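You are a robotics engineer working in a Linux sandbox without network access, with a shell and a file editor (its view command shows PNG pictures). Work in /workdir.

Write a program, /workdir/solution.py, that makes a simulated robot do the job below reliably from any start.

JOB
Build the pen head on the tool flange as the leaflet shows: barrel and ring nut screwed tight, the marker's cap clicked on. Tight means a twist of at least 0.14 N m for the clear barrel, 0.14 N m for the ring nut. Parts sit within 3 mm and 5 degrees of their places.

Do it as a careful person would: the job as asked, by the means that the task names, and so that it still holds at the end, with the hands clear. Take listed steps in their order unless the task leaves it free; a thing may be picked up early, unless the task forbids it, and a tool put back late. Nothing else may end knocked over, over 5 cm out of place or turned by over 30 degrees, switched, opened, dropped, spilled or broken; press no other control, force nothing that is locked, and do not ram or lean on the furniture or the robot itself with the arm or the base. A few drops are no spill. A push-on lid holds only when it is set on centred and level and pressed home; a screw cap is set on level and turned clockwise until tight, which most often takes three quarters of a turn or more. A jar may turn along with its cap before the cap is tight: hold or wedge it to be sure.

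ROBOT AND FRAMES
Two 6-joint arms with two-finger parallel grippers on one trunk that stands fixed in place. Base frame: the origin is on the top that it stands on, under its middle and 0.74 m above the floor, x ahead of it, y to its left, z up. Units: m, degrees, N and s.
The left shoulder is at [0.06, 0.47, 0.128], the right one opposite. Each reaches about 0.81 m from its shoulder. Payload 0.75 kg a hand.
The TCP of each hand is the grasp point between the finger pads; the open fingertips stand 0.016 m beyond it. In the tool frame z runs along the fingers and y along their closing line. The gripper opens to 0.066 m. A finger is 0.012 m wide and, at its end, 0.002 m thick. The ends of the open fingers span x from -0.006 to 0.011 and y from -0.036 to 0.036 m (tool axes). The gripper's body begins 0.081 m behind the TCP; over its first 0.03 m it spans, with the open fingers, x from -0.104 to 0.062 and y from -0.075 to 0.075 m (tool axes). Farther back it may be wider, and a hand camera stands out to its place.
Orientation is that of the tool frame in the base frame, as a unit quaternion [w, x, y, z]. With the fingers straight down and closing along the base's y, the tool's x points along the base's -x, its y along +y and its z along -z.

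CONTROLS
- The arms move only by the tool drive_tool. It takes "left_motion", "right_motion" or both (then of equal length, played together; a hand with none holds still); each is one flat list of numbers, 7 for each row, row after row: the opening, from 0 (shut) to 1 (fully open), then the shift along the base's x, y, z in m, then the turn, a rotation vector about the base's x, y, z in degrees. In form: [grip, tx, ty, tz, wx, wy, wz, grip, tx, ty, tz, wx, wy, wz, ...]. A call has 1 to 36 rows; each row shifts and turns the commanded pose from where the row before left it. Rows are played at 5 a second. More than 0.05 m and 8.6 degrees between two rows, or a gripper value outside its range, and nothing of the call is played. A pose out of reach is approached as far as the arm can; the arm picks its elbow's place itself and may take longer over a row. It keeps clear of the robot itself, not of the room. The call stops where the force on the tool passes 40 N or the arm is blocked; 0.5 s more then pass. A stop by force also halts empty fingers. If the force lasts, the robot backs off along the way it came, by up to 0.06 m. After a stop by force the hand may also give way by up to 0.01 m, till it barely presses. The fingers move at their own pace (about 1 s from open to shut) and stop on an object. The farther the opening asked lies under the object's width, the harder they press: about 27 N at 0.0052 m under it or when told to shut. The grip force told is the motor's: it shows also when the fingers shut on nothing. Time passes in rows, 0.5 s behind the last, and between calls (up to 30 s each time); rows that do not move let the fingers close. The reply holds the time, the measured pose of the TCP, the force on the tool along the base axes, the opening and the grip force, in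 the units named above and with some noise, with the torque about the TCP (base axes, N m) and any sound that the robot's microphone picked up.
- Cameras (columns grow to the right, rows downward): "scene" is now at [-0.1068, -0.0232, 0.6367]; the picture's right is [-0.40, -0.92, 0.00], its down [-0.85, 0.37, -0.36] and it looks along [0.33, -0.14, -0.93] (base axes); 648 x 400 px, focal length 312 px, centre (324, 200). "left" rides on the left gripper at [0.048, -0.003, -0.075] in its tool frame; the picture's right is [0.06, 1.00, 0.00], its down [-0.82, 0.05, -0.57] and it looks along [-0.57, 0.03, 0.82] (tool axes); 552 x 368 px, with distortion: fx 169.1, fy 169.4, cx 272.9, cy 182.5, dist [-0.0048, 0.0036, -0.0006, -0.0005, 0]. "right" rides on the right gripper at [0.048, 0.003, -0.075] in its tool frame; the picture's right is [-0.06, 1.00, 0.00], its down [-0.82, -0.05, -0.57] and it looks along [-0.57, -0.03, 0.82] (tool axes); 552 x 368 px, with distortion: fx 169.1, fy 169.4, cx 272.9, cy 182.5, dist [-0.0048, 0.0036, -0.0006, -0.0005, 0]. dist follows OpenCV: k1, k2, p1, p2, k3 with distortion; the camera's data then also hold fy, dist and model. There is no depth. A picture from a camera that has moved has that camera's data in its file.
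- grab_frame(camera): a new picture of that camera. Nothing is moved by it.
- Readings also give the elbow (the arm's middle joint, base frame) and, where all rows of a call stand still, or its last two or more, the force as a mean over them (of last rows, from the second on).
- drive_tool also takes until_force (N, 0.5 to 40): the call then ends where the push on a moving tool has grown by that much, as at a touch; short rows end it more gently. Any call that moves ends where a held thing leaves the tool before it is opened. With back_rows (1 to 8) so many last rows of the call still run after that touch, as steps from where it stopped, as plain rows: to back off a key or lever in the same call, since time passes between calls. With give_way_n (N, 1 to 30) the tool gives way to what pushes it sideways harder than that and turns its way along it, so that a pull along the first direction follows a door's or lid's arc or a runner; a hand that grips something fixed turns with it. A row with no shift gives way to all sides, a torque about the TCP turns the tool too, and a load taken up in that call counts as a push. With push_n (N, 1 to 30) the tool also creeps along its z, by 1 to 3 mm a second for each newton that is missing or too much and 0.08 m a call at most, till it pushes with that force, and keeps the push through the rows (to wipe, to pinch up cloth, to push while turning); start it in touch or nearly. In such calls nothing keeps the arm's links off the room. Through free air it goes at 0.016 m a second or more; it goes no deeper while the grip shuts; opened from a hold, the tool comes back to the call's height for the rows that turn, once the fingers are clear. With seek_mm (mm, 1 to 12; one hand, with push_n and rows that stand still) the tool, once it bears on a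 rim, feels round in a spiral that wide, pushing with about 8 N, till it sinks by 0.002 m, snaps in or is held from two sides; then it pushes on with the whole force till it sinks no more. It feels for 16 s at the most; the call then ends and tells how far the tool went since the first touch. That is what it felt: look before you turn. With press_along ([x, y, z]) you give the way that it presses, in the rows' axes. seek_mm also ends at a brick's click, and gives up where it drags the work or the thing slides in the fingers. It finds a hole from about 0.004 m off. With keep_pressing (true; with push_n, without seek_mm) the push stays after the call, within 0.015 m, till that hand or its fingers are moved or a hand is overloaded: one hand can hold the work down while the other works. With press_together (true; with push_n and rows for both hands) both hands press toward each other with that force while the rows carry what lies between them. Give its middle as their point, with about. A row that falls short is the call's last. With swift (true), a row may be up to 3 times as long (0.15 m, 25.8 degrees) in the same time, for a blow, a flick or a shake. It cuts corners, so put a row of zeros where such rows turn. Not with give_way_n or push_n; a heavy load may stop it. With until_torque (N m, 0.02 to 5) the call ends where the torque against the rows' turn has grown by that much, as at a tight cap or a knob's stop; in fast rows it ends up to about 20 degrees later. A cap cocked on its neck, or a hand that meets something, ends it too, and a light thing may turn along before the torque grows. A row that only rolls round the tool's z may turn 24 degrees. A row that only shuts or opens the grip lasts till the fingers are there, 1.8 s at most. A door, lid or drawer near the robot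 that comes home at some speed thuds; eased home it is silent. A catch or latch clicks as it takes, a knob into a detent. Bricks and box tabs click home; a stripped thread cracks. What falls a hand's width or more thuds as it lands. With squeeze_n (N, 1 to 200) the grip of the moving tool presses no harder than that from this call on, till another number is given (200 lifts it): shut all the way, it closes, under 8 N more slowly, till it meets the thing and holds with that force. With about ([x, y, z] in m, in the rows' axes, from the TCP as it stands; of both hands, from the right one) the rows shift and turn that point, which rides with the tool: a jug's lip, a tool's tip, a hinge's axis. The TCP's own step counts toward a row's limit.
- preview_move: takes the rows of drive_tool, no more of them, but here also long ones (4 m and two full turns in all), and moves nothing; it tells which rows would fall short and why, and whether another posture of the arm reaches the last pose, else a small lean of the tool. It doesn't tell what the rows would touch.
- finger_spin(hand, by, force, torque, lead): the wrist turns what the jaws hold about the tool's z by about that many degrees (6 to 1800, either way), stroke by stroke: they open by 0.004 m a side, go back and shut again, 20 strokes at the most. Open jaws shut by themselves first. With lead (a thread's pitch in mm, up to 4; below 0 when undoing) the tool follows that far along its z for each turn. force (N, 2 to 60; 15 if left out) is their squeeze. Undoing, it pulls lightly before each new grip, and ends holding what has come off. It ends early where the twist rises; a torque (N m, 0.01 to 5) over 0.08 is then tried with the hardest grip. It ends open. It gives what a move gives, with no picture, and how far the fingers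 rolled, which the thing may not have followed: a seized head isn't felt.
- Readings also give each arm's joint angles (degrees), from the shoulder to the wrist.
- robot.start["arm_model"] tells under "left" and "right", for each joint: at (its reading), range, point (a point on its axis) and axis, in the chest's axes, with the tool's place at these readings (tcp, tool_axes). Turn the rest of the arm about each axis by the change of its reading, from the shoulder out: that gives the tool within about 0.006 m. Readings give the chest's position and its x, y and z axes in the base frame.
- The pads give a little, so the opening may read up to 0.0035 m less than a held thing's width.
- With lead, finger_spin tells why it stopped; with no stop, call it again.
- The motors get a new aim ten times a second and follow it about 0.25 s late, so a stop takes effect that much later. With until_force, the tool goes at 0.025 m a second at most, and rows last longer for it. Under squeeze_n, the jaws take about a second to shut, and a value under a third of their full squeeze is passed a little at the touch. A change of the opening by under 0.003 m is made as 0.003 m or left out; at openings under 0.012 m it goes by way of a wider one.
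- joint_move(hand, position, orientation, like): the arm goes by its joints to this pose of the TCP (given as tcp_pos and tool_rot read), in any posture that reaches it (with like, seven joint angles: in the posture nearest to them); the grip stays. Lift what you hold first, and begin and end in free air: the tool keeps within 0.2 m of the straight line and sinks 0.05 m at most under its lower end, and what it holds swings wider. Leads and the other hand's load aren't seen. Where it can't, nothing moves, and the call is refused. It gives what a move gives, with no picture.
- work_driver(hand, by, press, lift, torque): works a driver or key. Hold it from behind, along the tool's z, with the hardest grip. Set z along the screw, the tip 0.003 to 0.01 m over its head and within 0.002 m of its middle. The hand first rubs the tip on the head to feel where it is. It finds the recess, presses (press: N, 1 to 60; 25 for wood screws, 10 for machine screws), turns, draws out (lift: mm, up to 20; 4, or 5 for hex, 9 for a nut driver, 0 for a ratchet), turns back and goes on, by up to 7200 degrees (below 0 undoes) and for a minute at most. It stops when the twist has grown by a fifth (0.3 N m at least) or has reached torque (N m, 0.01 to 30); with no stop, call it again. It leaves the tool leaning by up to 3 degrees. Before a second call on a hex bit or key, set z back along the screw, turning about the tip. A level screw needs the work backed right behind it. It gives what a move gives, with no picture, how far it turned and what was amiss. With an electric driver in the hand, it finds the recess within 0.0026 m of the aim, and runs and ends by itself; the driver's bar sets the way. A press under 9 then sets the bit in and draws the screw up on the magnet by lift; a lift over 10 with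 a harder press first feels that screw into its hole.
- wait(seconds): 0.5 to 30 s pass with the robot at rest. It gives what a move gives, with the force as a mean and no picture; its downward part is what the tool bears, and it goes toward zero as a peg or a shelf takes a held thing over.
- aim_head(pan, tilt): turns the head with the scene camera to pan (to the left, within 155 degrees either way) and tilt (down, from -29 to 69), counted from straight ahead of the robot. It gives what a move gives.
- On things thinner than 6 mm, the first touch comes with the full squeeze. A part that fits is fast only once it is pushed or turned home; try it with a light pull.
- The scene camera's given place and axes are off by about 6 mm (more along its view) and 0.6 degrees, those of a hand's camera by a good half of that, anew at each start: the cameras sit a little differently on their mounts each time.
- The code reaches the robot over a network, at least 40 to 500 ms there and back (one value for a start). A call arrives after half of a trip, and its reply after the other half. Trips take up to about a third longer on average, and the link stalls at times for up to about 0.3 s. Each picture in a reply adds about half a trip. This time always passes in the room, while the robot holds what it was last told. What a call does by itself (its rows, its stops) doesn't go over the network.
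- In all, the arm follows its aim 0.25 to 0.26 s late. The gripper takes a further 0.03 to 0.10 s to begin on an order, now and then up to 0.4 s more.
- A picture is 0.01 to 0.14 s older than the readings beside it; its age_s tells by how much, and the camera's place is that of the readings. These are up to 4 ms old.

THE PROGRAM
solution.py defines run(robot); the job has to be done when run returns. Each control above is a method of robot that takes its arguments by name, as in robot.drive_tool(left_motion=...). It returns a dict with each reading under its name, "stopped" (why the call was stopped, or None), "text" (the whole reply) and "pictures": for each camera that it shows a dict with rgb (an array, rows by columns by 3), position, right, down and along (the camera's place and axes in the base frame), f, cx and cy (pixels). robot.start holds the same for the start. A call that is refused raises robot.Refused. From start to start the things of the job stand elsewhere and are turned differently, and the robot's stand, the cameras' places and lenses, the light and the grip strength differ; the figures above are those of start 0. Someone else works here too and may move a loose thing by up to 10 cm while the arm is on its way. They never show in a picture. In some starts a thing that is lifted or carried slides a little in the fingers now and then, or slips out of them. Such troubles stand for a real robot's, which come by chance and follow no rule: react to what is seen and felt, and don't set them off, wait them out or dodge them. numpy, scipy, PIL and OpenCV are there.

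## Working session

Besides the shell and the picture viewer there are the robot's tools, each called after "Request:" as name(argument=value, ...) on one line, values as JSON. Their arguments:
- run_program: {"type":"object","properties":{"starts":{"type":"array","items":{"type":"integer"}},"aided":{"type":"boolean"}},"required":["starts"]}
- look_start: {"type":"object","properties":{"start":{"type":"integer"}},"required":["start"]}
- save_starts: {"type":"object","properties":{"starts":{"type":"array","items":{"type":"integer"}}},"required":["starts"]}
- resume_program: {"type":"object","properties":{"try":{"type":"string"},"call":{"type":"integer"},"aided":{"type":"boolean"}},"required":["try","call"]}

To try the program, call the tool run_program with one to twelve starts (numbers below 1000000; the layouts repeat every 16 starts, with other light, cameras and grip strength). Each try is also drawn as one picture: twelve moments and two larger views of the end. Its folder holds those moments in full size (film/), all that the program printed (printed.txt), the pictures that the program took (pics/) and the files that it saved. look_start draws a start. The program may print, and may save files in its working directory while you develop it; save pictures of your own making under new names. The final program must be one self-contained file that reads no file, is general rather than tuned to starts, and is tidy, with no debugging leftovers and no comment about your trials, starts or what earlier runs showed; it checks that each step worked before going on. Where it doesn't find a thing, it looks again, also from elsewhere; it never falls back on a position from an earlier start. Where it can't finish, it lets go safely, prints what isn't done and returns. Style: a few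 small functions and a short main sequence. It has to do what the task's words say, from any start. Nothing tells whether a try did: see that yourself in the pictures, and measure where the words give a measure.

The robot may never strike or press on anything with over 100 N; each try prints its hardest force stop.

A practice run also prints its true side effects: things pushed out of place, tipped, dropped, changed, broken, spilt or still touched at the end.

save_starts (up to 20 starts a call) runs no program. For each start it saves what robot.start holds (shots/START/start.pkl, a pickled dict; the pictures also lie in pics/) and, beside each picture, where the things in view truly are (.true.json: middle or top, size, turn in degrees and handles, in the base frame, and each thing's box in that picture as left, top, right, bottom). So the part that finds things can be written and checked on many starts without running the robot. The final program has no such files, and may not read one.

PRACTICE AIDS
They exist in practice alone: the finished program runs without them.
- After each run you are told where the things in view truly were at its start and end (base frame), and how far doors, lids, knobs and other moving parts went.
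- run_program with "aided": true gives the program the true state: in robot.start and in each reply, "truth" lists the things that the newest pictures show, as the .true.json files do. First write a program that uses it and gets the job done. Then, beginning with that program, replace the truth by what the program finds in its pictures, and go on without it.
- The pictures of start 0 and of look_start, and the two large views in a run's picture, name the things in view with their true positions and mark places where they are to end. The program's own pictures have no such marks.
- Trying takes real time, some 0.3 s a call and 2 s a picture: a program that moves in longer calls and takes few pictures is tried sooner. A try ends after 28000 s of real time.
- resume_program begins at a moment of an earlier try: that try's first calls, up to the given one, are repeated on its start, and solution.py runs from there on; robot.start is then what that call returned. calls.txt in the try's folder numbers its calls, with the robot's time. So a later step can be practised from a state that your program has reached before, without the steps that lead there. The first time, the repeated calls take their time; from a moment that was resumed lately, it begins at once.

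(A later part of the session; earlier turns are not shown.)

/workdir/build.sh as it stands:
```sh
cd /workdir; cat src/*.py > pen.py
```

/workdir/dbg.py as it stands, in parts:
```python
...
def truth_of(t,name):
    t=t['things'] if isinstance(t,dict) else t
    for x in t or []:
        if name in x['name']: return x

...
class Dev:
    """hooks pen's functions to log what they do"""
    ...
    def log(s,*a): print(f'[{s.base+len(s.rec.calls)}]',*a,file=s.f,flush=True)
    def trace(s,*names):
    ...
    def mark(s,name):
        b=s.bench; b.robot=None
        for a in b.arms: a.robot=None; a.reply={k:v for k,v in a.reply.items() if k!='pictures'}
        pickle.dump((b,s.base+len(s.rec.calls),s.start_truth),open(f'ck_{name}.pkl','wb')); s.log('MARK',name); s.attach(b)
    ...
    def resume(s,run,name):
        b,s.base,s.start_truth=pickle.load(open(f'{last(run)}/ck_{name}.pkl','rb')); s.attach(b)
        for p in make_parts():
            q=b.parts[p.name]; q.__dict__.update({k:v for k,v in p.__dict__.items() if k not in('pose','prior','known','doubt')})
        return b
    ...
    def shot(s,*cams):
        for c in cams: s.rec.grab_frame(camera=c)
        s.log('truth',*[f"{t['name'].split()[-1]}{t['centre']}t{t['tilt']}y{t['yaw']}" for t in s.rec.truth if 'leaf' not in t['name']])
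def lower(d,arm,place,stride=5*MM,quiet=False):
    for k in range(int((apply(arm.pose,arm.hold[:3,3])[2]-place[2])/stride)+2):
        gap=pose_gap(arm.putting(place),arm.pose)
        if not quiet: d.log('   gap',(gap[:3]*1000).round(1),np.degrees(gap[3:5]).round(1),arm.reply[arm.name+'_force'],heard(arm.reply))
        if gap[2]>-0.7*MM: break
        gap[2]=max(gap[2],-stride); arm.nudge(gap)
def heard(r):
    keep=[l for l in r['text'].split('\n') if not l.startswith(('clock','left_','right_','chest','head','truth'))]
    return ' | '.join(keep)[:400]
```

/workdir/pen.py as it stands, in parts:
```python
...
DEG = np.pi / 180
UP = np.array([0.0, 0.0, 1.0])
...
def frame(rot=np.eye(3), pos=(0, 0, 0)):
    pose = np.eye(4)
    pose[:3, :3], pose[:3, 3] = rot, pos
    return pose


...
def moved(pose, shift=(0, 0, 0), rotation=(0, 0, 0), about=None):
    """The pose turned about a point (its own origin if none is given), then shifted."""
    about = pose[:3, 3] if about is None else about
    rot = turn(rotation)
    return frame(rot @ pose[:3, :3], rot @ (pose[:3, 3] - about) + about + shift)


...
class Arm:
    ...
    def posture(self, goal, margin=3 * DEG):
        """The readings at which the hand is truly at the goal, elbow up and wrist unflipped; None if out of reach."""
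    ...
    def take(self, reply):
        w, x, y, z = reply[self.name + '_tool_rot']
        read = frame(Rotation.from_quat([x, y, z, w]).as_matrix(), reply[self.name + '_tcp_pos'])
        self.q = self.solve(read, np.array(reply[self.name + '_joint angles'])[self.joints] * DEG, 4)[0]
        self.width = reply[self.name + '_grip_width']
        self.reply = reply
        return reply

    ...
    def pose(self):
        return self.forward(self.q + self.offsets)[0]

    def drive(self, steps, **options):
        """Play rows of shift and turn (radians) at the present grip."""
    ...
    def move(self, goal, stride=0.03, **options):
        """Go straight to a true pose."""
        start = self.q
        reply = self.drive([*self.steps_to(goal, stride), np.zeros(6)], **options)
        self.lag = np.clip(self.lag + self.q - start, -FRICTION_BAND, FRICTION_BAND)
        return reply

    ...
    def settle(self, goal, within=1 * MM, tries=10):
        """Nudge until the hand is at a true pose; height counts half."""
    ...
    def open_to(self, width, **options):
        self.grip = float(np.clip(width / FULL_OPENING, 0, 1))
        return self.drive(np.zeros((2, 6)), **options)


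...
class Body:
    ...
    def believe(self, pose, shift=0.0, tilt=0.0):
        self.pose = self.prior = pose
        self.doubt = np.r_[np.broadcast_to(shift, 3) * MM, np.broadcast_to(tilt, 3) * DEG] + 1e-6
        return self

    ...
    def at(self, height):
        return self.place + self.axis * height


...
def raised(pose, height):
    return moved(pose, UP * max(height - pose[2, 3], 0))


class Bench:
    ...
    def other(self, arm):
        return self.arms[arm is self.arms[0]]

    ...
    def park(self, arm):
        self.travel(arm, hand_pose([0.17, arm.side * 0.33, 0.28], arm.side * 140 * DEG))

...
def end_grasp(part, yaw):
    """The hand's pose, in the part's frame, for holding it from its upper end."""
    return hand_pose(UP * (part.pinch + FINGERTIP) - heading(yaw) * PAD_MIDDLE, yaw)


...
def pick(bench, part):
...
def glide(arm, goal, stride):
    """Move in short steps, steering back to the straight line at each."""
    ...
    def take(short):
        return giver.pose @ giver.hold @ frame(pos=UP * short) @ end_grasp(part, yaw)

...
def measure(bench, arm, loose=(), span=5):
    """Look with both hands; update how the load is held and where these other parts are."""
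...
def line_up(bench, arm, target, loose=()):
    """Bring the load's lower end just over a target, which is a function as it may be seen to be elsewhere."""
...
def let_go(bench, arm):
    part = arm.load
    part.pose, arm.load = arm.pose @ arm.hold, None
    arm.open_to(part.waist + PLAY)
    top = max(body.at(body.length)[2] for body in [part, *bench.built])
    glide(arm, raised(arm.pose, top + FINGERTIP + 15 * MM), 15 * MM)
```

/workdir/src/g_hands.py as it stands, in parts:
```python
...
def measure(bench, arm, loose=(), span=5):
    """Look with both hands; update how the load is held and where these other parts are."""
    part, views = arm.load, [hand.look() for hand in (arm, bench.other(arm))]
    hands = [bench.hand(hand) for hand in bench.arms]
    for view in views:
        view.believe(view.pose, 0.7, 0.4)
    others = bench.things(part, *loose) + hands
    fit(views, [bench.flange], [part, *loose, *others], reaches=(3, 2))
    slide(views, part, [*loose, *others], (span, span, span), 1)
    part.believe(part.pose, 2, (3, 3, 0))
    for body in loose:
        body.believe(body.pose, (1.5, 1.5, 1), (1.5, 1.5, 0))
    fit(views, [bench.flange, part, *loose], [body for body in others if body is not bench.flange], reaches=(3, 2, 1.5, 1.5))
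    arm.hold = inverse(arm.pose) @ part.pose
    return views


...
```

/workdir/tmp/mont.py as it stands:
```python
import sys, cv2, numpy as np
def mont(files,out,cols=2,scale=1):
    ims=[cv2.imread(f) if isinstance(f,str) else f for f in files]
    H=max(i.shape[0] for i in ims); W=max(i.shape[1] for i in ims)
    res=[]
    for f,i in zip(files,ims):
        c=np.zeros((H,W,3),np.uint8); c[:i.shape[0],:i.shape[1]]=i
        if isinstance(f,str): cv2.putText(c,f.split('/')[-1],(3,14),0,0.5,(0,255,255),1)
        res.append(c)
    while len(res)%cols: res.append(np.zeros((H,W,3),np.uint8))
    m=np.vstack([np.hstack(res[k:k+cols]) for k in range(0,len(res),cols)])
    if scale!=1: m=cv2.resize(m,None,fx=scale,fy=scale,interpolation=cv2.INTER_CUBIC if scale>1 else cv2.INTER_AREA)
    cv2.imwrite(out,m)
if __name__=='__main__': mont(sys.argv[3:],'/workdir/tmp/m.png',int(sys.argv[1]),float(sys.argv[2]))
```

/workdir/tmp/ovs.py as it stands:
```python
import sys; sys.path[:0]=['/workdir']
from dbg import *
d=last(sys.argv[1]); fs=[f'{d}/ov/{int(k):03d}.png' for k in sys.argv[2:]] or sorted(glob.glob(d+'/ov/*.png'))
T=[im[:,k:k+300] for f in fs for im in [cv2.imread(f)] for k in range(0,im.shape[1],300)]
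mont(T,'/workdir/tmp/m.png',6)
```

View /workdir/tmp/m.png

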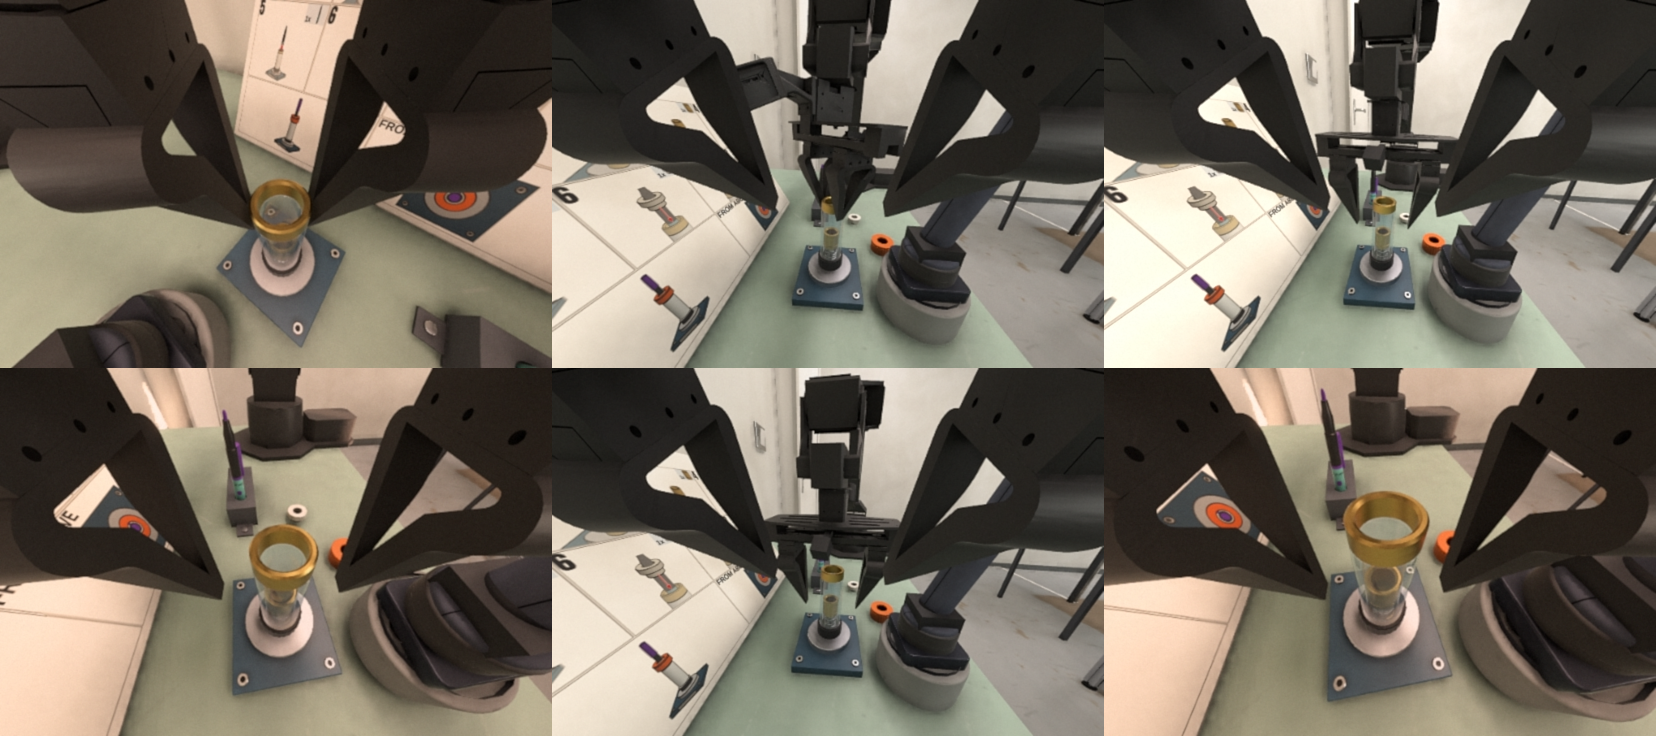

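```bash
cd /workdir && sed -i "s/'chest','head','truth'))\]/'chest','head','truth','right joints','left joints'))]/" dbg.py && cat > solution.py <<'E'
import sys; sys.path.insert(0,'/workdir')
from dbg import *
def run(robot): Dev(robot).run(go)
def go(d):
    b=d.resume('011*','barrel_down'); P=b.parts; F=b.flange; L,R=b.arms; arm=R; part=P['barrel']
    arm.load=None; arm.open_to(0.044); part.pose=frame(pos=F.at(0.025)); L.move(moved(L.pose,[0,0.04,0]))
    def st():
        d.rec.grab_frame(camera='left'); t=truth_of(d.rec.truth,'barrel'); return f"z{t['centre'][2]} y{t['yaw']}"
    for stroke in range(5):
        g=part.pose@end_grasp(part,-95*DEG); g=moved(g,g[:3,0]*0.001)
        arm.drive([np.r_[0,0,0,UP*(arm.q[5]-arm.posture(g)[5])/8]]*8); arm.settle(g); arm.open_to(0); q0=arm.q[5]; d.log('stroke',arm.width,st())
        for k in range(10):
            r=arm.drive([np.r_[0,0,0,-UP*7.5*DEG]]*2+[np.zeros(6)]*2); m=r['right_moment'][2]
            d.log(f'  cmd {15*(k+1)} got {(arm.q[5]-q0)/DEG:.1f} m {m} f {r["right_force"]}',((arm.pose[:3,3]-g[:3,3])*1000).round(1),st() if k%3==0 or abs(m)>0.2 else '',heard(r))
            if abs(m)>0.6: break
        arm.open_to(0.044)
        if abs(m)>0.6: break
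    d.log(st())
E
```

```text
(no output)
```

Request:
resume_program(try="011_start12", call=255, aided=true)

```text
start 12: the program ran to its end; ended at 422 s after 111 calls; force stops 0; side effects: none; picture: runs/012_start12/film.png
truly, at the start (base frame, m): long spring middle [0.103, 0.12, 0.012], turned 70.0 degrees; brass plunger middle [-0.037, 0.196, 0.012], turned -159.0 degrees; purple ink marker middle [0.147, -0.2, 0.068], turned -90.0 degrees; guide bush middle [0.066, -0.181, 0.008], turned -101.0 degrees; clear barrel middle [0.074, 0.207, 0.017], turned 46.0 degrees; ring nut middle [0.022, -0.096, 0.01], turned 87.0 degrees; purple marker cap middle [0.148, -0.26, 0.057], turned -90.0 degrees; leaflet middle [0.339, -0.045, 0.133], turned -91.0 degrees
truly, at the end (base frame, m): long spring middle [0.116, -0.03, 0.044], turned 118.0 degrees; brass plunger middle [0.117, -0.03, 0.068], turned -84.0 degrees; purple ink marker middle [0.147, -0.2, 0.068], turned -90.0 degrees; guide bush middle [0.066, -0.181, 0.008], turned -101.0 degrees; clear barrel middle [0.117, -0.03, 0.074], turned 40.0 degrees; ring nut middle [0.022, -0.096, 0.01], turned 87.0 degrees; purple marker cap middle [0.148, -0.26, 0.057], turned -90.0 degrees; leaflet middle [0.339, -0.045, 0.133], turned -91.0 degrees
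```

```bash
cd /workdir && cat $(ls -d runs/* | tail -1)/out.txt | cut -c1-200
```

```text
[268] stroke 0.0292 z0.077 y62.0
[270]   cmd 15 got 14.8 m 0.01 f [-0.8, -0.9, 0.1] [ 0.5  1.9 -0. ] z0.077 y47.0 
[271]   cmd 30 got 30.2 m 0.09 f [-0.6, 1.1, 3.5] [ 0.5  0.8 -0.1]  
[272]   cmd 45 got 45.4 m 0.1 f [-0.4, -0.3, 2.9] [ 0.8  0.5 -0.2]  
[274]   cmd 60 got 60.7 m 0.08 f [-0.3, -1.2, 1.3] [ 1.4  0.2 -0.1] z0.076 y6.0 
[275]   cmd 75 got 75.8 m 0.1 f [-0.2, -2.2, 1.1] [ 1.9 -0.4 -0.4]  
[276]   cmd 90 got 91.7 m 0.07 f [-0.8, -4.4, 0.0] [ 2.2 -1.  -0.5]  
[278]   cmd 105 got 106.7 m 0.09 f [-0.4, -5.5, -0.1] [ 1.8 -1.8 -0.2] z0.076 y-37.0 
[279]   cmd 120 got 121.7 m 0.1 f [-1.0, -8.7, 0.5] [ 1.5 -2.5 -0.5]  
[280]   cmd 135 got 136.8 m 0.09 f [-2.3, -7.5, 0.2] [ 0.9 -2.8 -0.2]  
[282]   cmd 150 got 151.8 m 0.11 f [-1.1, -8.1, -0.3] [ 0.1 -3.1 -0.1] z0.076 y-81.0 
[288] stroke 0.0286 z0.076 y-81.0
[290]   cmd 15 got 14.9 m 0.07 f [0.7, 4.6, 0.5] [-0.3 -0.4 -0.4] z0.076 y-96.0 
[291]   cmd 30 got 30.1 m 0.07 f [1.6, 5.5, 0.5] [-0.4 -0.5 -0.4]  
[292]   cmd 45 got 45.6 m 0.13 f [0.0, 5.0, 0.7] [-0.3 -0.6 -0.4]  
[294]   cmd 60 got 60.8 m 0.09 f [0.6, 5.4, -0.5] [-0.4 -0.7 -0.5] z0.076 y-140.0 
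[295]   cmd 75 got 75.9 m 0.07 f [0.4, 5.0, -0.3] [-0.2 -0.7 -0.5]  
[296]   cmd 90 got 91.5 m 0.08 f [-0.2, 1.4, -2.5] [-0.3 -0.9 -0.5]  
[298]   cmd 105 got 106.6 m 0.08 f [-0.4, 1.2, -1.7] [-0.3 -1.1 -0.4] z0.076 y175.0 
[299]   cmd 120 got 121.7 m 0.11 f [0.0, 2.2, -1.8] [-0.4 -1.1 -0.4]  
[300]   cmd 135 got 137.0 m 0.13 f [-0.6, -0.3, -3.7] [-0.5 -1.  -0.3]  
[302]   cmd 150 got 152.0 m 0.09 f [-0.1, -0.3, -4.6] [-0.7 -1.2 -0.3] z0.076 y131.0 
[307] stroke 0.0286 z0.075 y131.0
[309]   cmd 15 got 15.2 m 0.06 f [-1.0, -2.8, 3.7] [-0.1 -0.2 -0.4] z0.075 y116.0 
[310]   cmd 30 got 30.2 m 0.1 f [-0.8, -0.6, 6.5] [-0.  -0.3 -0.5]  
[311]   cmd 45 got 45.4 m 0.11 f [-1.0, -2.1, 4.2] [ 0.  -0.5 -0.6]  
[313]   cmd 60 got 60.9 m 0.09 f [-0.7, -2.9, 2.5] [ 0.  -0.5 -0.6] z0.075 y71.0 
[314]   cmd 75 got 75.9 m 0.1 f [-1.2, -0.9, 6.7] [-0.  -0.5 -0.6]  
[315]   cmd 90 got 91.6 m 0.09 f [-1.6, -4.9, 0.9] [-0.1 -0.8 -0.6]  
[317]   cmd 105 got 106.5 m 0.1 f [-1.5, -5.2, 0.5] [-0.3 -1.  -0.7] z0.075 y26.0 
[318]   cmd 120 got 122.2 m 0.08 f [-0.7, -6.6, -0.2] [-0.4 -1.3 -0.7]  
[319]   cmd 135 got 137.0 m 0.12 f [-1.5, -5.9, -0.6] [-0.6 -1.3 -0.8]  
[321]   cmd 150 got 152.4 m 0.06 f [-1.2, -8.0, 0.5] [-0.8 -1.2 -0.7] z0.075 y-19.0 
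[328] stroke 0.0287 z0.075 y-19.0
[330]   cmd 15 got 14.9 m 0.1 f [0.7, 6.6, -0.3] [-0.2  0.1 -1.3] z0.075 y-34.0 
[331]   cmd 30 got 30.5 m 0.08 f [1.5, 7.4, -0.1] [-0.1  0.  -1.3]  
[332]   cmd 45 got 45.5 m 0.09 f [3.6, 6.4, 1.0] [ 0.2 -0.2 -1.4]  
[334]   cmd 60 got 60.9 m 0.1 f [1.1, 6.7, 0.0] [ 0.2 -0.5 -1.4] z0.075 y-79.0 
[335]   cmd 75 got 76.1 m 0.11 f [1.6, 7.6, -0.2] [ 0.3 -0.7 -1.3]  
[336]   cmd 90 got 91.5 m 0.1 f [1.0, 1.0, -1.7] [ 0.2 -0.9 -1.1]  
[338]   cmd 105 got 106.8 m 0.06 f [1.6, 2.7, 0.1] [ 0.1 -1.2 -1.3] z0.074 y-124.0 
[339]   cmd 120 got 121.8 m 0.09 f [1.2, 1.4, -0.6] [-0.1 -1.4 -1.2]  
[340]   cmd 135 got 136.8 m 0.1 f [1.6, -1.1, -3.5] [-0.3 -1.5 -1.2]  
[342]   cmd 150 got 151.8 m 0.12 f [0.7, -0.6, -3.8] [-0.7 -1.6 -1. ] z0.074 y-170.0 
[350] stroke 0.0286 z0.074 y-170.0
[352]   cmd 15 got 14.6 m 0.1 f [1.0, -0.5, -0.3] [ 0.1  0.7 -0.4] z0.074 y175.0 
[353]   cmd 30 got 29.6 m 0.1 f [1.4, 1.7, 4.9] [ 0.6  0.4 -0.4]  
[354]   cmd 45 got 44.6 m 0.12 f [0.9, 2.2, 4.8] [ 0.7  0.3 -0.6]  
[356]   cmd 60 got 60.4 m 0.08 f [1.4, 0.7, 3.4] [ 0.8 -0.1 -0.7] z0.074 y130.0 
[357]   cmd 75 got 75.8 m 0.09 f [1.7, 0.6, 2.5] [ 0.7 -0.4 -0.5]  
[358]   cmd 90 got 91.0 m 0.09 f [0.6, -3.3, 1.8] [ 0.5 -0.8 -0.5]  
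[360]   cmd 105 got 106.4 m 0.09 f [0.4, -3.3, 1.5] [ 0.7 -1.2 -0.9] z0.074 y85.0 
[361]   cmd 120 got 121.5 m 0.08 f [0.2, -3.0, 1.2] [ 0.4 -1.6 -0.8]  
[362]   cmd 135 got 136.6 m 0.06 f [0.1, -6.3, 0.3] [-0.1 -2.1 -0.5]  
[364]   cmd 150 got 151.8 m 0.09 f [-0.1, -6.4, 0.1] [-0.5 -2.1 -0.7] z0.074 y40.0 
[366] z0.074 y40.0
```

```bash
cd /workdir && cat > solution.py <<'E'
import sys; sys.path.insert(0,'/workdir')
from dbg import *
def run(robot): Dev(robot).run(go)
def go(d):
    b=d.resume('011*','barrel_down'); d.base=366; P=b.parts; F=b.flange; L,R=b.arms; arm=R; part=P['barrel']
    arm.load=None; arm.open_to(0.044); L.take(arm.reply); part.pose=frame(pos=F.at(0.022))
    def st():
        d.rec.grab_frame(camera='left'); t=truth_of(d.rec.truth,'barrel'); return f"z{t['centre'][2]} y{t['yaw']}"
    for stroke in range(9):
        g=part.pose@end_grasp(part,-95*DEG); g=moved(g,g[:3,0]*0.001)
        arm.drive([np.r_[0,0,0,UP*(arm.q[5]-arm.posture(g)[5])/8]]*8); arm.settle(g); arm.open_to(0); q0=arm.q[5]; d.log('stroke',arm.width,st())
        r=arm.drive([np.r_[0,0,0,-UP*10*DEG]]*15,until_torque=0.12); d.log(f'  got {(arm.q[5]-q0)/DEG:.1f} m {r["right_moment"][2]}',r['stopped'],heard(r),st())
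        if r['stopped']:
            d.mark('snug')
            for k in range(25):
                r=arm.drive([np.r_[0,0,0,-UP*2*DEG]]+[np.zeros(6)]*2); m=r['right_moment'][2]
                d.log(f'  cmd {2*(k+1)} got {(arm.q[5]-q0)/DEG:.1f} m {m} f {r["right_force"]}',st(),heard(r))
                if abs(m)>1.2: break
            break
        arm.open_to(0.044)
    arm.open_to(0.044); d.log(st())
E
```

```text
(no output)
```

Request:
resume_program(try="012_start12", call=366, aided=true)

```text
start 12: the program ran to its end; ended at 498 s after 82 calls; force stops 0; side effects: none; picture: runs/013_start12/film.png
truly, at the start (base frame, m): long spring middle [0.103, 0.12, 0.012], turned 70.0 degrees; brass plunger middle [-0.037, 0.196, 0.012], turned -159.0 degrees; purple ink marker middle [0.147, -0.2, 0.068], turned -90.0 degrees; guide bush middle [0.066, -0.181, 0.008], turned -101.0 degrees; clear barrel middle [0.074, 0.207, 0.017], turned 46.0 degrees; ring nut middle [0.022, -0.096, 0.01], turned 87.0 degrees; purple marker cap middle [0.148, -0.26, 0.057], turned -90.0 degrees; leaflet middle [0.339, -0.045, 0.133], turned -91.0 degrees
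truly, at the end (base frame, m): long spring middle [0.116, -0.03, 0.044], turned 118.0 degrees; brass plunger middle [0.117, -0.03, 0.068], turned -84.0 degrees; purple ink marker middle [0.147, -0.2, 0.068], turned -90.0 degrees; guide bush middle [0.066, -0.181, 0.008], turned -101.0 degrees; clear barrel middle [0.117, -0.03, 0.072], turned 43.0 degrees; ring nut middle [0.022, -0.096, 0.01], turned 87.0 degrees; purple marker cap middle [0.148, -0.26, 0.057], turned -90.0 degrees; leaflet middle [0.339, -0.045, 0.133], turned -91.0 degrees
```

```bash
cd /workdir && cat $(ls -d runs/* | tail -1)/out.txt | cut -c1-260
```

```text
[373] stroke 0.0286 z0.074 y40.0
[375]   got 151.9 m 0.08 None  z0.073 y-110.0
[383] stroke 0.0286 z0.073 y-110.0
[385]   got 151.4 m 0.1 None  z0.072 y100.0
[394] stroke 0.0287 z0.072 y100.0
[396]   got 45.0 m -0.26 stopped in row 6 (right hand): the torque grew by the amount asked; the commanded pose is now the measured one stopped in row 6 (right hand): the torque grew by the amount asked; the commanded pose is now the measured one z0.072 y56.0
[396] MARK snug
[398]   cmd 2 got 45.5 m 0.27 f [0.8, 0.9, 2.0] z0.072 y55.0 
[400]   cmd 4 got 47.6 m 0.33 f [0.2, 0.8, 1.8] z0.072 y53.0 
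[402]   cmd 6 got 49.5 m 0.3 f [0.0, 0.7, 0.6] z0.072 y51.0 
[404]   cmd 8 got 51.5 m 0.31 f [0.8, 1.1, 2.8] z0.072 y49.0 
[406]   cmd 10 got 53.5 m 0.31 f [0.8, 0.8, 3.1] z0.072 y47.0 
[408]   cmd 12 got 55.4 m 0.33 f [0.5, 0.4, 2.0] z0.072 y46.0 
[410]   cmd 14 got 57.6 m 0.31 f [0.6, 0.8, 0.4] z0.072 y44.0 
[412]   cmd 16 got 59.1 m 0.5 f [0.8, 0.5, 0.6] z0.072 y43.0 
[414]   cmd 18 got 61.9 m 0.49 f [1.4, 0.9, 3.1] z0.072 y43.0 
[416]   cmd 20 got 63.3 m 0.46 f [1.1, -0.4, 0.3] z0.072 y43.0 
[418]   cmd 22 got 65.4 m 0.42 f [1.1, -0.3, 1.5] z0.072 y43.0 
[420]   cmd 24 got 67.7 m 0.37 f [1.0, 1.0, 1.9] z0.072 y43.0 
[422]   cmd 26 got 69.9 m 0.39 f [0.9, 0.0, -0.2] z0.072 y43.0 
[424]   cmd 28 got 72.1 m 0.3 f [1.0, 0.4, 0.8] z0.072 y43.0 
[426]   cmd 30 got 73.6 m 0.32 f [0.7, 0.5, 1.7] z0.072 y43.0 
[428]   cmd 32 got 76.4 m 0.3 f [1.6, 1.0, 0.5] z0.072 y43.0 
[430]   cmd 34 got 78.2 m 0.29 f [0.9, 0.5, 1.0] z0.072 y43.0 
[432]   cmd 36 got 80.1 m 0.23 f [1.9, -2.2, -1.2] z0.072 y43.0 
[434]   cmd 38 got 82.3 m 0.17 f [0.3, -2.7, -0.5] z0.072 y43.0 
[436]   cmd 40 got 84.8 m 0.19 f [1.3, -1.3, 0.2] z0.072 y43.0 
[438]   cmd 42 got 85.9 m 0.41 f [1.5, -2.5, 0.4] z0.072 y43.0 
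[440]   cmd 44 got 87.7 m 0.49 f [0.6, 1.6, 5.0] z0.072 y43.0 
[442]   cmd 46 got 90.2 m 0.48 f [1.6, 2.1, 5.7] z0.072 y43.0 
[444]   cmd 48 got 92.4 m 0.44 f [0.6, -1.8, 1.5] z0.072 y43.0 
[446]   cmd 50 got 93.7 m 0.45 f [2.0, 1.1, 4.8] z0.072 y43.0 
[448] z0.072 y43.0
```

```bash
cd /workdir
cat > solution.py <<'E'
import sys; sys.path.insert(0,'/workdir')
from dbg import *
def run(robot): Dev(robot).run(go)
def go(d):
    d.trace('pick','line_up','let_go','hand_over')
    b=d.resume('013*','snug'); d.base=448; P=b.parts; F=b.flange; L,R=b.arms
    for a in b.arms: a.open_to(0.044)
    b.built.append(P['barrel']); P['barrel'].pose=frame(pos=F.at(0.0207))
    glide(R,raised(R.pose,0.17),0.015); b.park(L); b.park(R)
    arm=pen.pick(b,P['marker']); d.shot('right'); d.mark('marker_up')
    pen.line_up(b,arm,lambda:P['barrel'].at(0.1),[P['barrel']]); d.mark('marker_over')
    lower(d,arm,F.at(0.085)); measure(b,arm,[P['barrel']],2); d.mark('marker_in')
    lower(d,arm,F.at(0.058),0.003); measure(b,arm,[P['barrel']],2); d.mark('marker_down')
    pen.let_go(b,arm); b.built.append(P['marker']); d.shot('left','right'); b.park(L); d.mark('marker')
E
```

```text
(no output)
```

Request:
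resume_program(try="013_start12", call=448, aided=true)

```text
start 12: the program ran to its end; ended at 582 s after 78 calls; force stops 0; side effects: none; picture: runs/014_start12/film.png
truly, at the start (base frame, m): long spring middle [0.103, 0.12, 0.012], turned 70.0 degrees; brass plunger middle [-0.037, 0.196, 0.012], turned -159.0 degrees; purple ink marker middle [0.147, -0.2, 0.068], turned -90.0 degrees; guide bush middle [0.066, -0.181, 0.008], turned -101.0 degrees; clear barrel middle [0.074, 0.207, 0.017], turned 46.0 degrees; ring nut middle [0.022, -0.096, 0.01], turned 87.0 degrees; purple marker cap middle [0.148, -0.26, 0.057], turned -90.0 degrees; leaflet middle [0.339, -0.045, 0.133], turned -91.0 degrees
truly, at the end (base frame, m): long spring middle [0.116, -0.03, 0.044], turned 118.0 degrees; brass plunger middle [0.117, -0.031, 0.068], turned -79.0 degrees; purple ink marker middle [0.117, -0.031, 0.126], turned -136.0 degrees; guide bush middle [0.066, -0.181, 0.008], turned -101.0 degrees; clear barrel middle [0.117, -0.03, 0.072], turned 43.0 degrees; ring nut middle [0.022, -0.096, 0.01], turned 87.0 degrees; purple marker cap middle [0.148, -0.26, 0.057], turned -90.0 degrees; leaflet middle [0.339, -0.045, 0.133], turned -91.0 degrees
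truly, parts that move: light switch rocker turns from -7 (shut) to 7 (open) degrees: 7 at the start, 7 to 7 on the way, 7 at the end
```

```bash
cd /workdir && cat $(ls -d runs/* | tail -1)/out.txt | cut -c1-260;  python tmp/ovs.py '*'
```

```text
[456] pick  marker
[459]   fit1 marker s0.86 [  30.1 -171.2    4.2] ax[0.  0.1] T[  28.9 -170.1    4. ] t0
[462]   fit2 marker s0.75 [  29.8 -172.     4.5] ax[0.1 0.2] T[  28.9 -170.3    4. ] t0
[471] truth spring[0.116, -0.03, 0.044]t0y118.0 plunger[0.117, -0.03, 0.068]t0y-84.0 marker[0.147, -0.199, 0.114]t1y-90.0 bush[0.066, -0.181, 0.008]t0y-101.0 barrel[0.117, -0.03, 0.072]t0y43.0 nut[0.022, -0.096, 0.01]t0y87.0 cap[0.148, -0.26, 0.057]t0y-90.0
[471] MARK marker_up
[471] line_up  right  
[478]   fit3 marker s0.48 [ -3.2   3.2 132.7] ax[0.6 0. ] T[ -2.7   3.  136. ] t1 barrel s0.84 [ 0.6  0.1 21.9] ax[-0.4  0.1] T[-0.7 -0.1 22. ] t0 flange s0.98
[490]   fit4 marker s0.50 [ -0.2  -0.7 129.9] ax[0.5 0.1] T[ -0.5  -1.2 135. ] t1 barrel s0.83 [ 0.5  0.2 22.3] ax[-0.3  0. ] T[-0.7 -0.  22. ] t0 flange s0.99
[495]   fit5 marker s0.51 [ -0.2   0.3 125.9] ax[-0.1 -0.2] T[ -0.9  -0.7 130. ] t1 barrel s0.81 [ 0.5  0.2 22.5] ax[-0.3  0.1] T[-0.8 -0.1 22. ] t0 flange s0.99
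[495] MARK marker_over
[495]    gap [  0.3   0.1 -40.9] [-0.2  0.1] [0.9, 6.3, 1.9] 
[496]    gap [  1.5   0.6 -37.6] [-0.1 -0.1] [-0.1, 0.4, 0.3] 
[497]    gap [  1.   -0.  -33.2] [-0.2 -0.1] [-0.2, 3.1, 1.8] 
[498]    gap [  0.1   0.6 -30. ] [-0.   0.2] [-0.4, 0.8, 1.2] 
[499]    gap [ -0.    0.1 -25.3] [-0.1  0.2] [-1.1, 0.1, 1.9] 
[500]    gap [ -0.    0.6 -18.6] [0.  0.1] [0.2, 1.5, 1.8] 
[501]    gap [ -0.    1.3 -13.6] [0.3 0. ] [-0.4, 0.1, 1.4] 
[502]    gap [ 0.1  1.5 -7.3] [ 0.1 -0. ] [0.3, 0.6, 2.1] 
[503]    gap [-0.1  1.3 -0.8] [ 0.1 -0. ] [-0.8, 0.1, 1.1] 
[504]    gap [0.3 1.2 1.6] [ 0.4 -0.1] [0.7, -0.3, 1.0] 
[506]   fit6 marker s0.47 [-0.9 -1.9 82.8] ax[0.9 0.6] T[-1.  -2.7 88. ] t1 barrel s0.82 [ 0.5  0.2 22.6] ax[-0.1  0.3] T[-0.9 -0.3 22. ] t0 flange s0.99
[506] MARK marker_in
[506]    gap [ -0.5   0.9 -24.8] [ 0.6 -0.9] [0.7, -0.3, 1.0] 
[507]    gap [ -0.8   0.9 -19.5] [ 0.5 -0.6] [0.7, 4.8, 1.2] 
[508]    gap [ -0.1   0.9 -16.8] [0.1 0.2] [0.9, 4.5, 2.8] 
[509]    gap [  0.3   0.1 -16.4] [-0.3  0.2] [0.2, 1.5, 8.1] 
[510]    gap [  0.4   0.1 -16.2] [-0.3  0.1] [-0.5, -1.0, 8.5] 
[511]    gap [  0.6  -0.3 -16.1] [-0.5 -0. ] [-0.5, -0.2, 11.8] 
[512]    gap [  0.8  -0.3 -15.9] [-0.4 -0. ] [-1.3, -2.2, 13.2] 
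[513]    gap [  1.1  -0.8 -15.7] [-0.5 -0.2] [-0.5, 1.6, 17.7] 
[514]    gap [ 0.7  0.7 -1.5] [ 1.4 -0.2] [-1.5, 2.1, 1.9] 
[515]    gap [0.7 0.4 2. ] [ 0.6 -0.1] [0.1, 4.8, 8.5] 
[517]   fit7 marker s0.47 [-1.8 -1.4 57.6] ax[0.6 0.4] T[-2.7 -2.4 62. ] t1 barrel s0.87 [ 0.5  0.2 22.7] ax[-0.1  0.3] T[-0.9 -0.3 22. ] t0 flange s0.99
[517] MARK marker_down
[517] let_go  right
[525] truth spring[0.116, -0.03, 0.044]t0y118.0 plunger[0.117, -0.031, 0.068]t0y-79.0 marker[0.117, -0.031, 0.126]t0y-136.0 bush[0.066, -0.181, 0.008]t0y-101.0 barrel[0.117, -0.03, 0.072]t0y43.0 nut[0.022, -0.096, 0.01]t0y87.0 cap[0.148, -0.26, 0.057]t0y-90.0
[526] MARK marker
```

View /workdir/tmp/m.png

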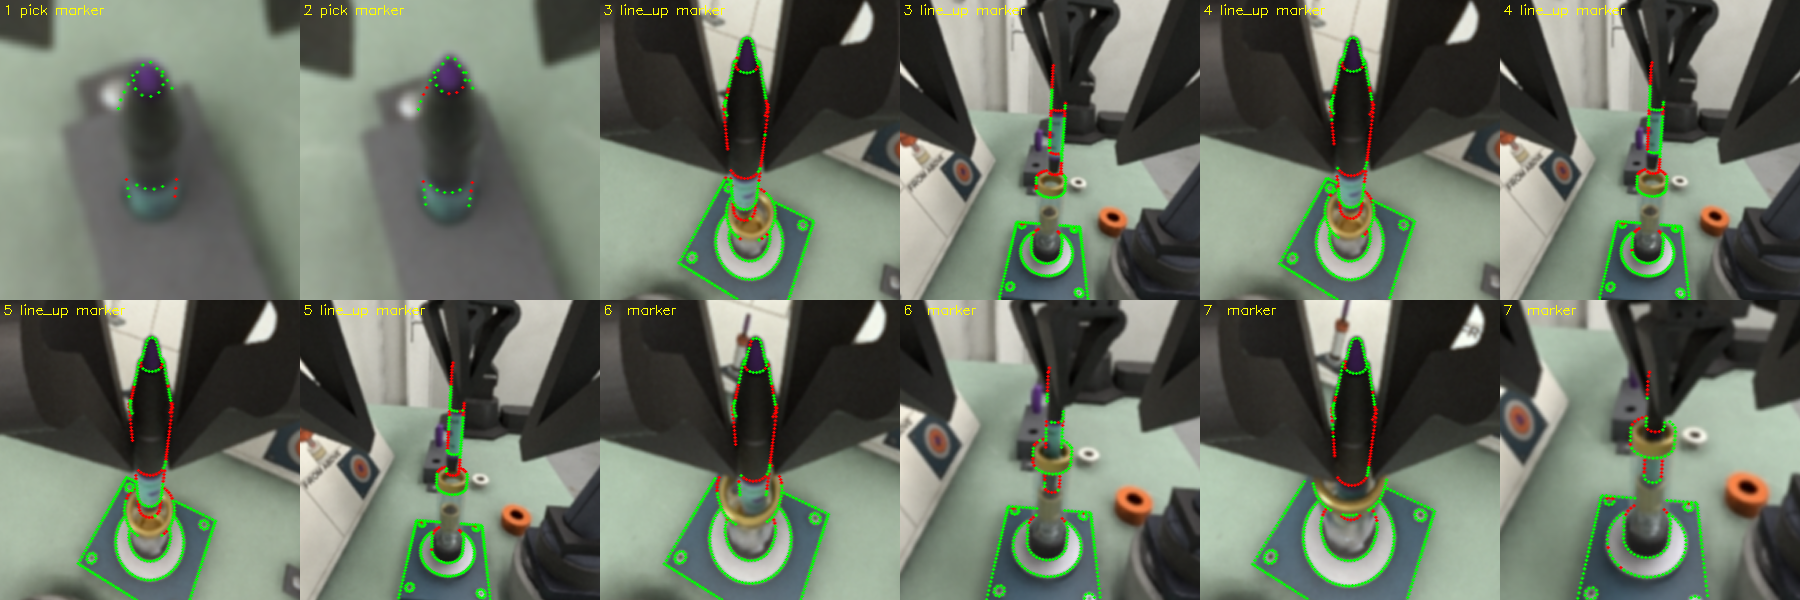

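```bash
cd /workdir
python - <<'E'
s=open('src/g_hands.py').read()
s=s.replace("part.believe(part.pose, 2, (3, 3, 0))","part.believe(part.pose, 2, (3, 3, 0) if part.length > 0.04 else (0.2, 0.2, 0))")
open('src/g_hands.py','w').write(s)
E
sh build.sh
cat > solution.py <<'E'
import sys; sys.path.insert(0,'/workdir')
from dbg import *
def run(robot): Dev(robot).run(go)
def go(d):
    d.trace('pick','line_up','let_go','hand_over')
    b=d.resume('014*','marker'); P=b.parts; F=b.flange; L,R=b.arms; M=P['marker']; M.pose=frame(pos=F.at(0.0607))
    b.park(R)
    arm=pen.pick(b,P['bush']); d.shot('right'); d.mark('bush_up')
    pen.line_up(b,arm,lambda:M.at(0.128),[M]); d.mark('bush_over')
    lower(d,arm,F.at(0.127)); measure(b,arm,[P['barrel']],2); d.mark('bush_in')
    lower(d,arm,F.at(0.110),0.003); measure(b,arm,[P['barrel']],2); d.mark('bush_down')
    pen.let_go(b,arm); b.built.append(P['bush']); d.shot('left','right'); b.park(b.other(arm)); b.park(arm); d.mark('bush')
    arm=pen.pick(b,P['nut']); d.shot('right'); d.mark('nut_up')
    pen.line_up(b,arm,lambda:M.at(0.128),[M]); d.mark('nut_over')
    lower(d,arm,F.at(0.135),0.008); measure(b,arm,[P['barrel']],2); d.mark('nut_in')
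    lower(d,arm,F.at(0.112),0.003); measure(b,arm,[P['barrel']],2); d.mark('nut_down')
E
```

```text
(no output)
```

Request:
resume_program(try="014_start12", call=526, aided=true)

```text
start 12: the program ran to its end; ended at 715 s after 127 calls; force stops 0; side effects: ph nut is still touched; picture: runs/015_start12/film.png
truly, at the start (base frame, m): long spring middle [0.103, 0.12, 0.012], turned 70.0 degrees; brass plunger middle [-0.037, 0.196, 0.012], turned -159.0 degrees; purple ink marker middle [0.147, -0.2, 0.068], turned -90.0 degrees; guide bush middle [0.066, -0.181, 0.008], turned -101.0 degrees; clear barrel middle [0.074, 0.207, 0.017], turned 46.0 degrees; ring nut middle [0.022, -0.096, 0.01], turned 87.0 degrees; purple marker cap middle [0.148, -0.26, 0.057], turned -90.0 degrees; leaflet middle [0.339, -0.045, 0.133], turned -91.0 degrees
truly, at the end (base frame, m): long spring middle [0.116, -0.03, 0.044], turned 118.0 degrees; brass plunger middle [0.117, -0.031, 0.068], turned -79.0 degrees; purple ink marker middle [0.117, -0.031, 0.126], turned -136.0 degrees; guide bush middle [0.117, -0.03, 0.122], turned -162.0 degrees; clear barrel middle [0.117, -0.03, 0.072], turned 43.0 degrees; ring nut middle [0.117, -0.03, 0.129], turned 41.0 degrees; purple marker cap middle [0.148, -0.26, 0.057], turned -90.0 degrees; leaflet middle [0.339, -0.045, 0.133], turned -91.0 degrees
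truly, parts that move: light switch rocker turns from -7 (shut) to 7 (open) degrees: 7 at the start, 7 to 7 on the way, 7 at the end
```

```bash
cd /workdir && cat $(ls -d runs/* | tail -1)/out.txt | cut -c1-200 | grep -v truth;  python tmp/ovs.py '*'
```

```text
[527] pick  bush
[530]   fit1 bush s0.78 [ -51.7 -150.5   -2.3] ax[0. 0.] T[ -52. -151.   -0.] t0
[534]   fit2 bush s0.94 [ -51.8 -150.    -2.3] ax[0. 0.] T[ -52. -151.   -0.] t0
[542] MARK bush_up
[542] line_up  right  
[550]   fit3 bush s0.87 [ -2.9  -0.1 203.7] ax[-0.3  0.2] T[ -3.  -0. 206.] t0 marker s0.68 [-0.2 -0.3 58.8] ax[-0.1 -0.7] T[-0.9 -0.2 62. ] t0 flange s0.99
[554]   fit4 bush s0.79 [ -0.3  -1.6 193. ] ax[-0.3 -0. ] T[ -1.  -2. 197.] t0 marker s0.71 [-0.1  0.1 57.6] ax[-0.1 -1.1] T[-0.9  0.2 62. ] t0 flange s0.99
[560]   fit5 bush s0.84 [ -0.4  -2.6 189.4] ax[ 0.5 -0. ] T[ -1.1  -3.  193. ] t1 marker s0.71 [ 0.2  0.2 57. ] ax[-0.2 -1.3] T[-0.7  0.4 62. ] t0 flange s0.99
[560] MARK bush_over
[560]    gap [  0.2   2.6 -62.4] [-0.  -0.5] [-1.0, -5.6, -2.4] 
[561]    gap [ -2.5   0.2 -58.1] [0.1 0.1] [0.5, -2.5, 0.7] 
[562]    gap [ -1.1  -0.9 -53.4] [-0.1  0.1] [1.4, 4.4, 1.4] 
[563]    gap [  1.2  -0.4 -46. ] [0.2 0. ] [0.4, 6.1, 2.2] 
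[564]    gap [  1.3   0.7 -40.8] [ 0.1 -0. ] [0.2, 6.9, 2.8] 
[565]    gap [  1.1   0.6 -37.3] [-0.  -0.1] [-0.1, 2.4, 2.0] 
[566]    gap [  0.5   0.1 -31.6] [-0.2  0. ] [-0.7, 0.9, 1.4] 
[567]    gap [ -0.9   2.  -25.4] [ 0.2 -0.1] [-1.4, 1.1, 0.9] 
[568]    gap [ -1.3   2.  -20. ] [0.2 0. ] [0.3, 0.6, 1.8] 
[569]    gap [ -0.8   1.8 -12.8] [0.2 0. ] [0.7, 0.5, 2.0] 
[570]    gap [ 0.5  1.2 -5.5] [ 0.9 -0.1] [1.0, -0.3, 0.5] 
[571]    gap [0.8 0.3 2.4] [ 0.3 -0.1] [1.2, 3.9, 0.7] 
[573]   fit6 bush s0.79 [ -0.8  -0.3 126. ] ax[0.1 0.3] T[ -1.  -1. 128.] t0 barrel s0.88 [ 0.4  0.2 22.6] ax[-0.1  0.5] T[-0.9 -0.4 22. ] t0 flange s0.99
[573] MARK bush_in
[573]    gap [  0.8   0.2 -16. ] [ 0.3 -0.1] [1.2, 3.9, 0.7] 
[574]    gap [  0.9   0.5 -12.6] [ 0.3 -0.1] [0.4, 5.1, 0.7] 
[575]    gap [ 0.6  0.4 -7.5] [-0.  -0.1] [0.4, 5.8, 0.9] 
[576]    gap [ 0.6  0.4 -5.1] [-0.3 -0. ] [0.0, 2.0, 1.6] 
[577]    gap [ 0.8  0.  -2.2] [ 0.1 -0. ] [-0.6, 0.6, 2.1] 
[578]    gap [ 0.8 -0.1 -2.1] [ 0.1 -0. ] [-1.6, -3.1, 5.4] 
[579]    gap [ 0.8 -0.1 -2.1] [0.2 0. ] [-1.9, -3.7, 7.7] 
[582]   fit7 bush s0.69 [ -0.2  -0.1 111.7] ax[-0.   0.2] T[ -1.  -1. 114.] t0 barrel s0.94 [ 0.5  0.2 22.2] ax[-0.3  0.2] T[-0.7 -0.2 22. ] t0 flange s0.96
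[582] MARK bush_down
[582] let_go  right
[593] MARK bush
[593] pick  nut
[597]   fit8 nut s0.85 [-95.5 -66.1  -1.6] ax[-0.1 -0.2] T[-96. -66.  -0.] t0
[600]   fit9 nut s0.91 [-95.7 -65.9  -2.2] ax[-0.1 -0.3] T[-96.  -65.9  -0. ] t0
[608] MARK nut_up
[608] line_up  right  
[616]   fit10 nut s0.84 [ -1.6  -2.5 200.4] ax[-0.1 -0. ] T[ -2.  -3. 203.] t0 marker s0.77 [-0.   0.5 57. ] ax[ 0.  -1.9] T[-1.   1.1 62. ] t0 flange s0.98
[628]   fit11 nut s0.83 [  0.4  -4.1 191.9] ax[-0.2  0. ] T[  0.  -5. 195.] t1 marker s0.78 [ 0.2  0.6 56.8] ax[-0.1 -1.7] T[-0.9  0.9 62. ] t0 flange s0.99
[634]   fit12 nut s0.83 [  0.2  -3.5 187.9] ax[-0.  0.] T[  0.  -4. 191.] t1 marker s0.77 [ 0.1  0.7 56.8] ax[ 0.  -1.9] T[-1.   1.1 62. ] t0 flange s0.99
[634] MARK nut_over
[634]    gap [ -0.2   3.5 -52.9] [0. 0.] [-1.2, -5.9, -1.7] 
[635]    gap [ -0.5   0.1 -46.2] [-0.3  0.1] [-0.2, 0.1, 2.0] 
[636]    gap [ -0.2   0.5 -37.6] [ 0.3 -0. ] [-0.1, 0.6, 2.3] 
[637]    gap [ -0.9   0.  -28.4] [0.2 0.1] [0.3, 1.7, 1.7] 
[638]    gap [  0.2   0.7 -17.7] [ 0.3 -0.1] [0.3, 6.1, 0.9] 
[639]    gap [ 0.3  1.  -9.2] [ 0.2 -0.2] [1.3, 4.7, 1.8] 
[640]    gap [ 0.2  0.6 -0.5] [-0.2 -0. ] [0.1, 2.0, 0.9] 
[642]   fit13 nut s0.79 [  0.4  -0.3 135.7] ax[-0.1 -0.3] T[  0.  -1. 138.] t1 barrel s0.94 [ 0.6  0.2 22.5] ax[-0.3  0.5] T[-0.7 -0.5 22. ] t0 flange s0.99
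[642] MARK nut_in
[642]    gap [ -0.4   0.4 -23.7] [-0.3  0.1] [0.1, 2.0, 0.9] 
[643]    gap [ -0.1   1.  -21.8] [-0.2  0.1] [0.6, 1.2, 1.9] 
[644]    gap [ -0.1   1.5 -15.9] [ 0.8 -0.1] [-0.4, -3.1, -0.2] 
[645]    gap [ -0.5  -0.1 -12. ] [ 0.3 -0. ] [0.8, 4.7, 0.5] 
[646]    gap [ 0.5  0.1 -6. ] [ 0.1 -0.1] [0.8, 6.1, 0.8] 
[647]    gap [ 0.5  0.  -4.5] [-0.5  0.1] [1.5, 6.6, 4.8] 
[648]    gap [ 0.5  0.  -4.5] [-0.5  0.1] [-0.4, -1.4, 2.7] 
[649]    gap [ 0.5 -0.2 -4.5] [-0.3  0. ] [-0.3, -3.8, 6.3] 
[650]    gap [ 0.5 -0.3 -4.5] [-0.2 -0.2] [0.7, 1.2, 11.3] 
[653]   fit14 nut s0.78 [ -0.1   0.6 116.5] ax[ 0.1 -0.2] T[ -1.   0. 119.] t0 barrel s0.93 [ 0.5  0.3 22.7] ax[-0.3  0.1] T[-0.7 -0.1 22. ] t0 flange s0.99
[653] MARK nut_down
```

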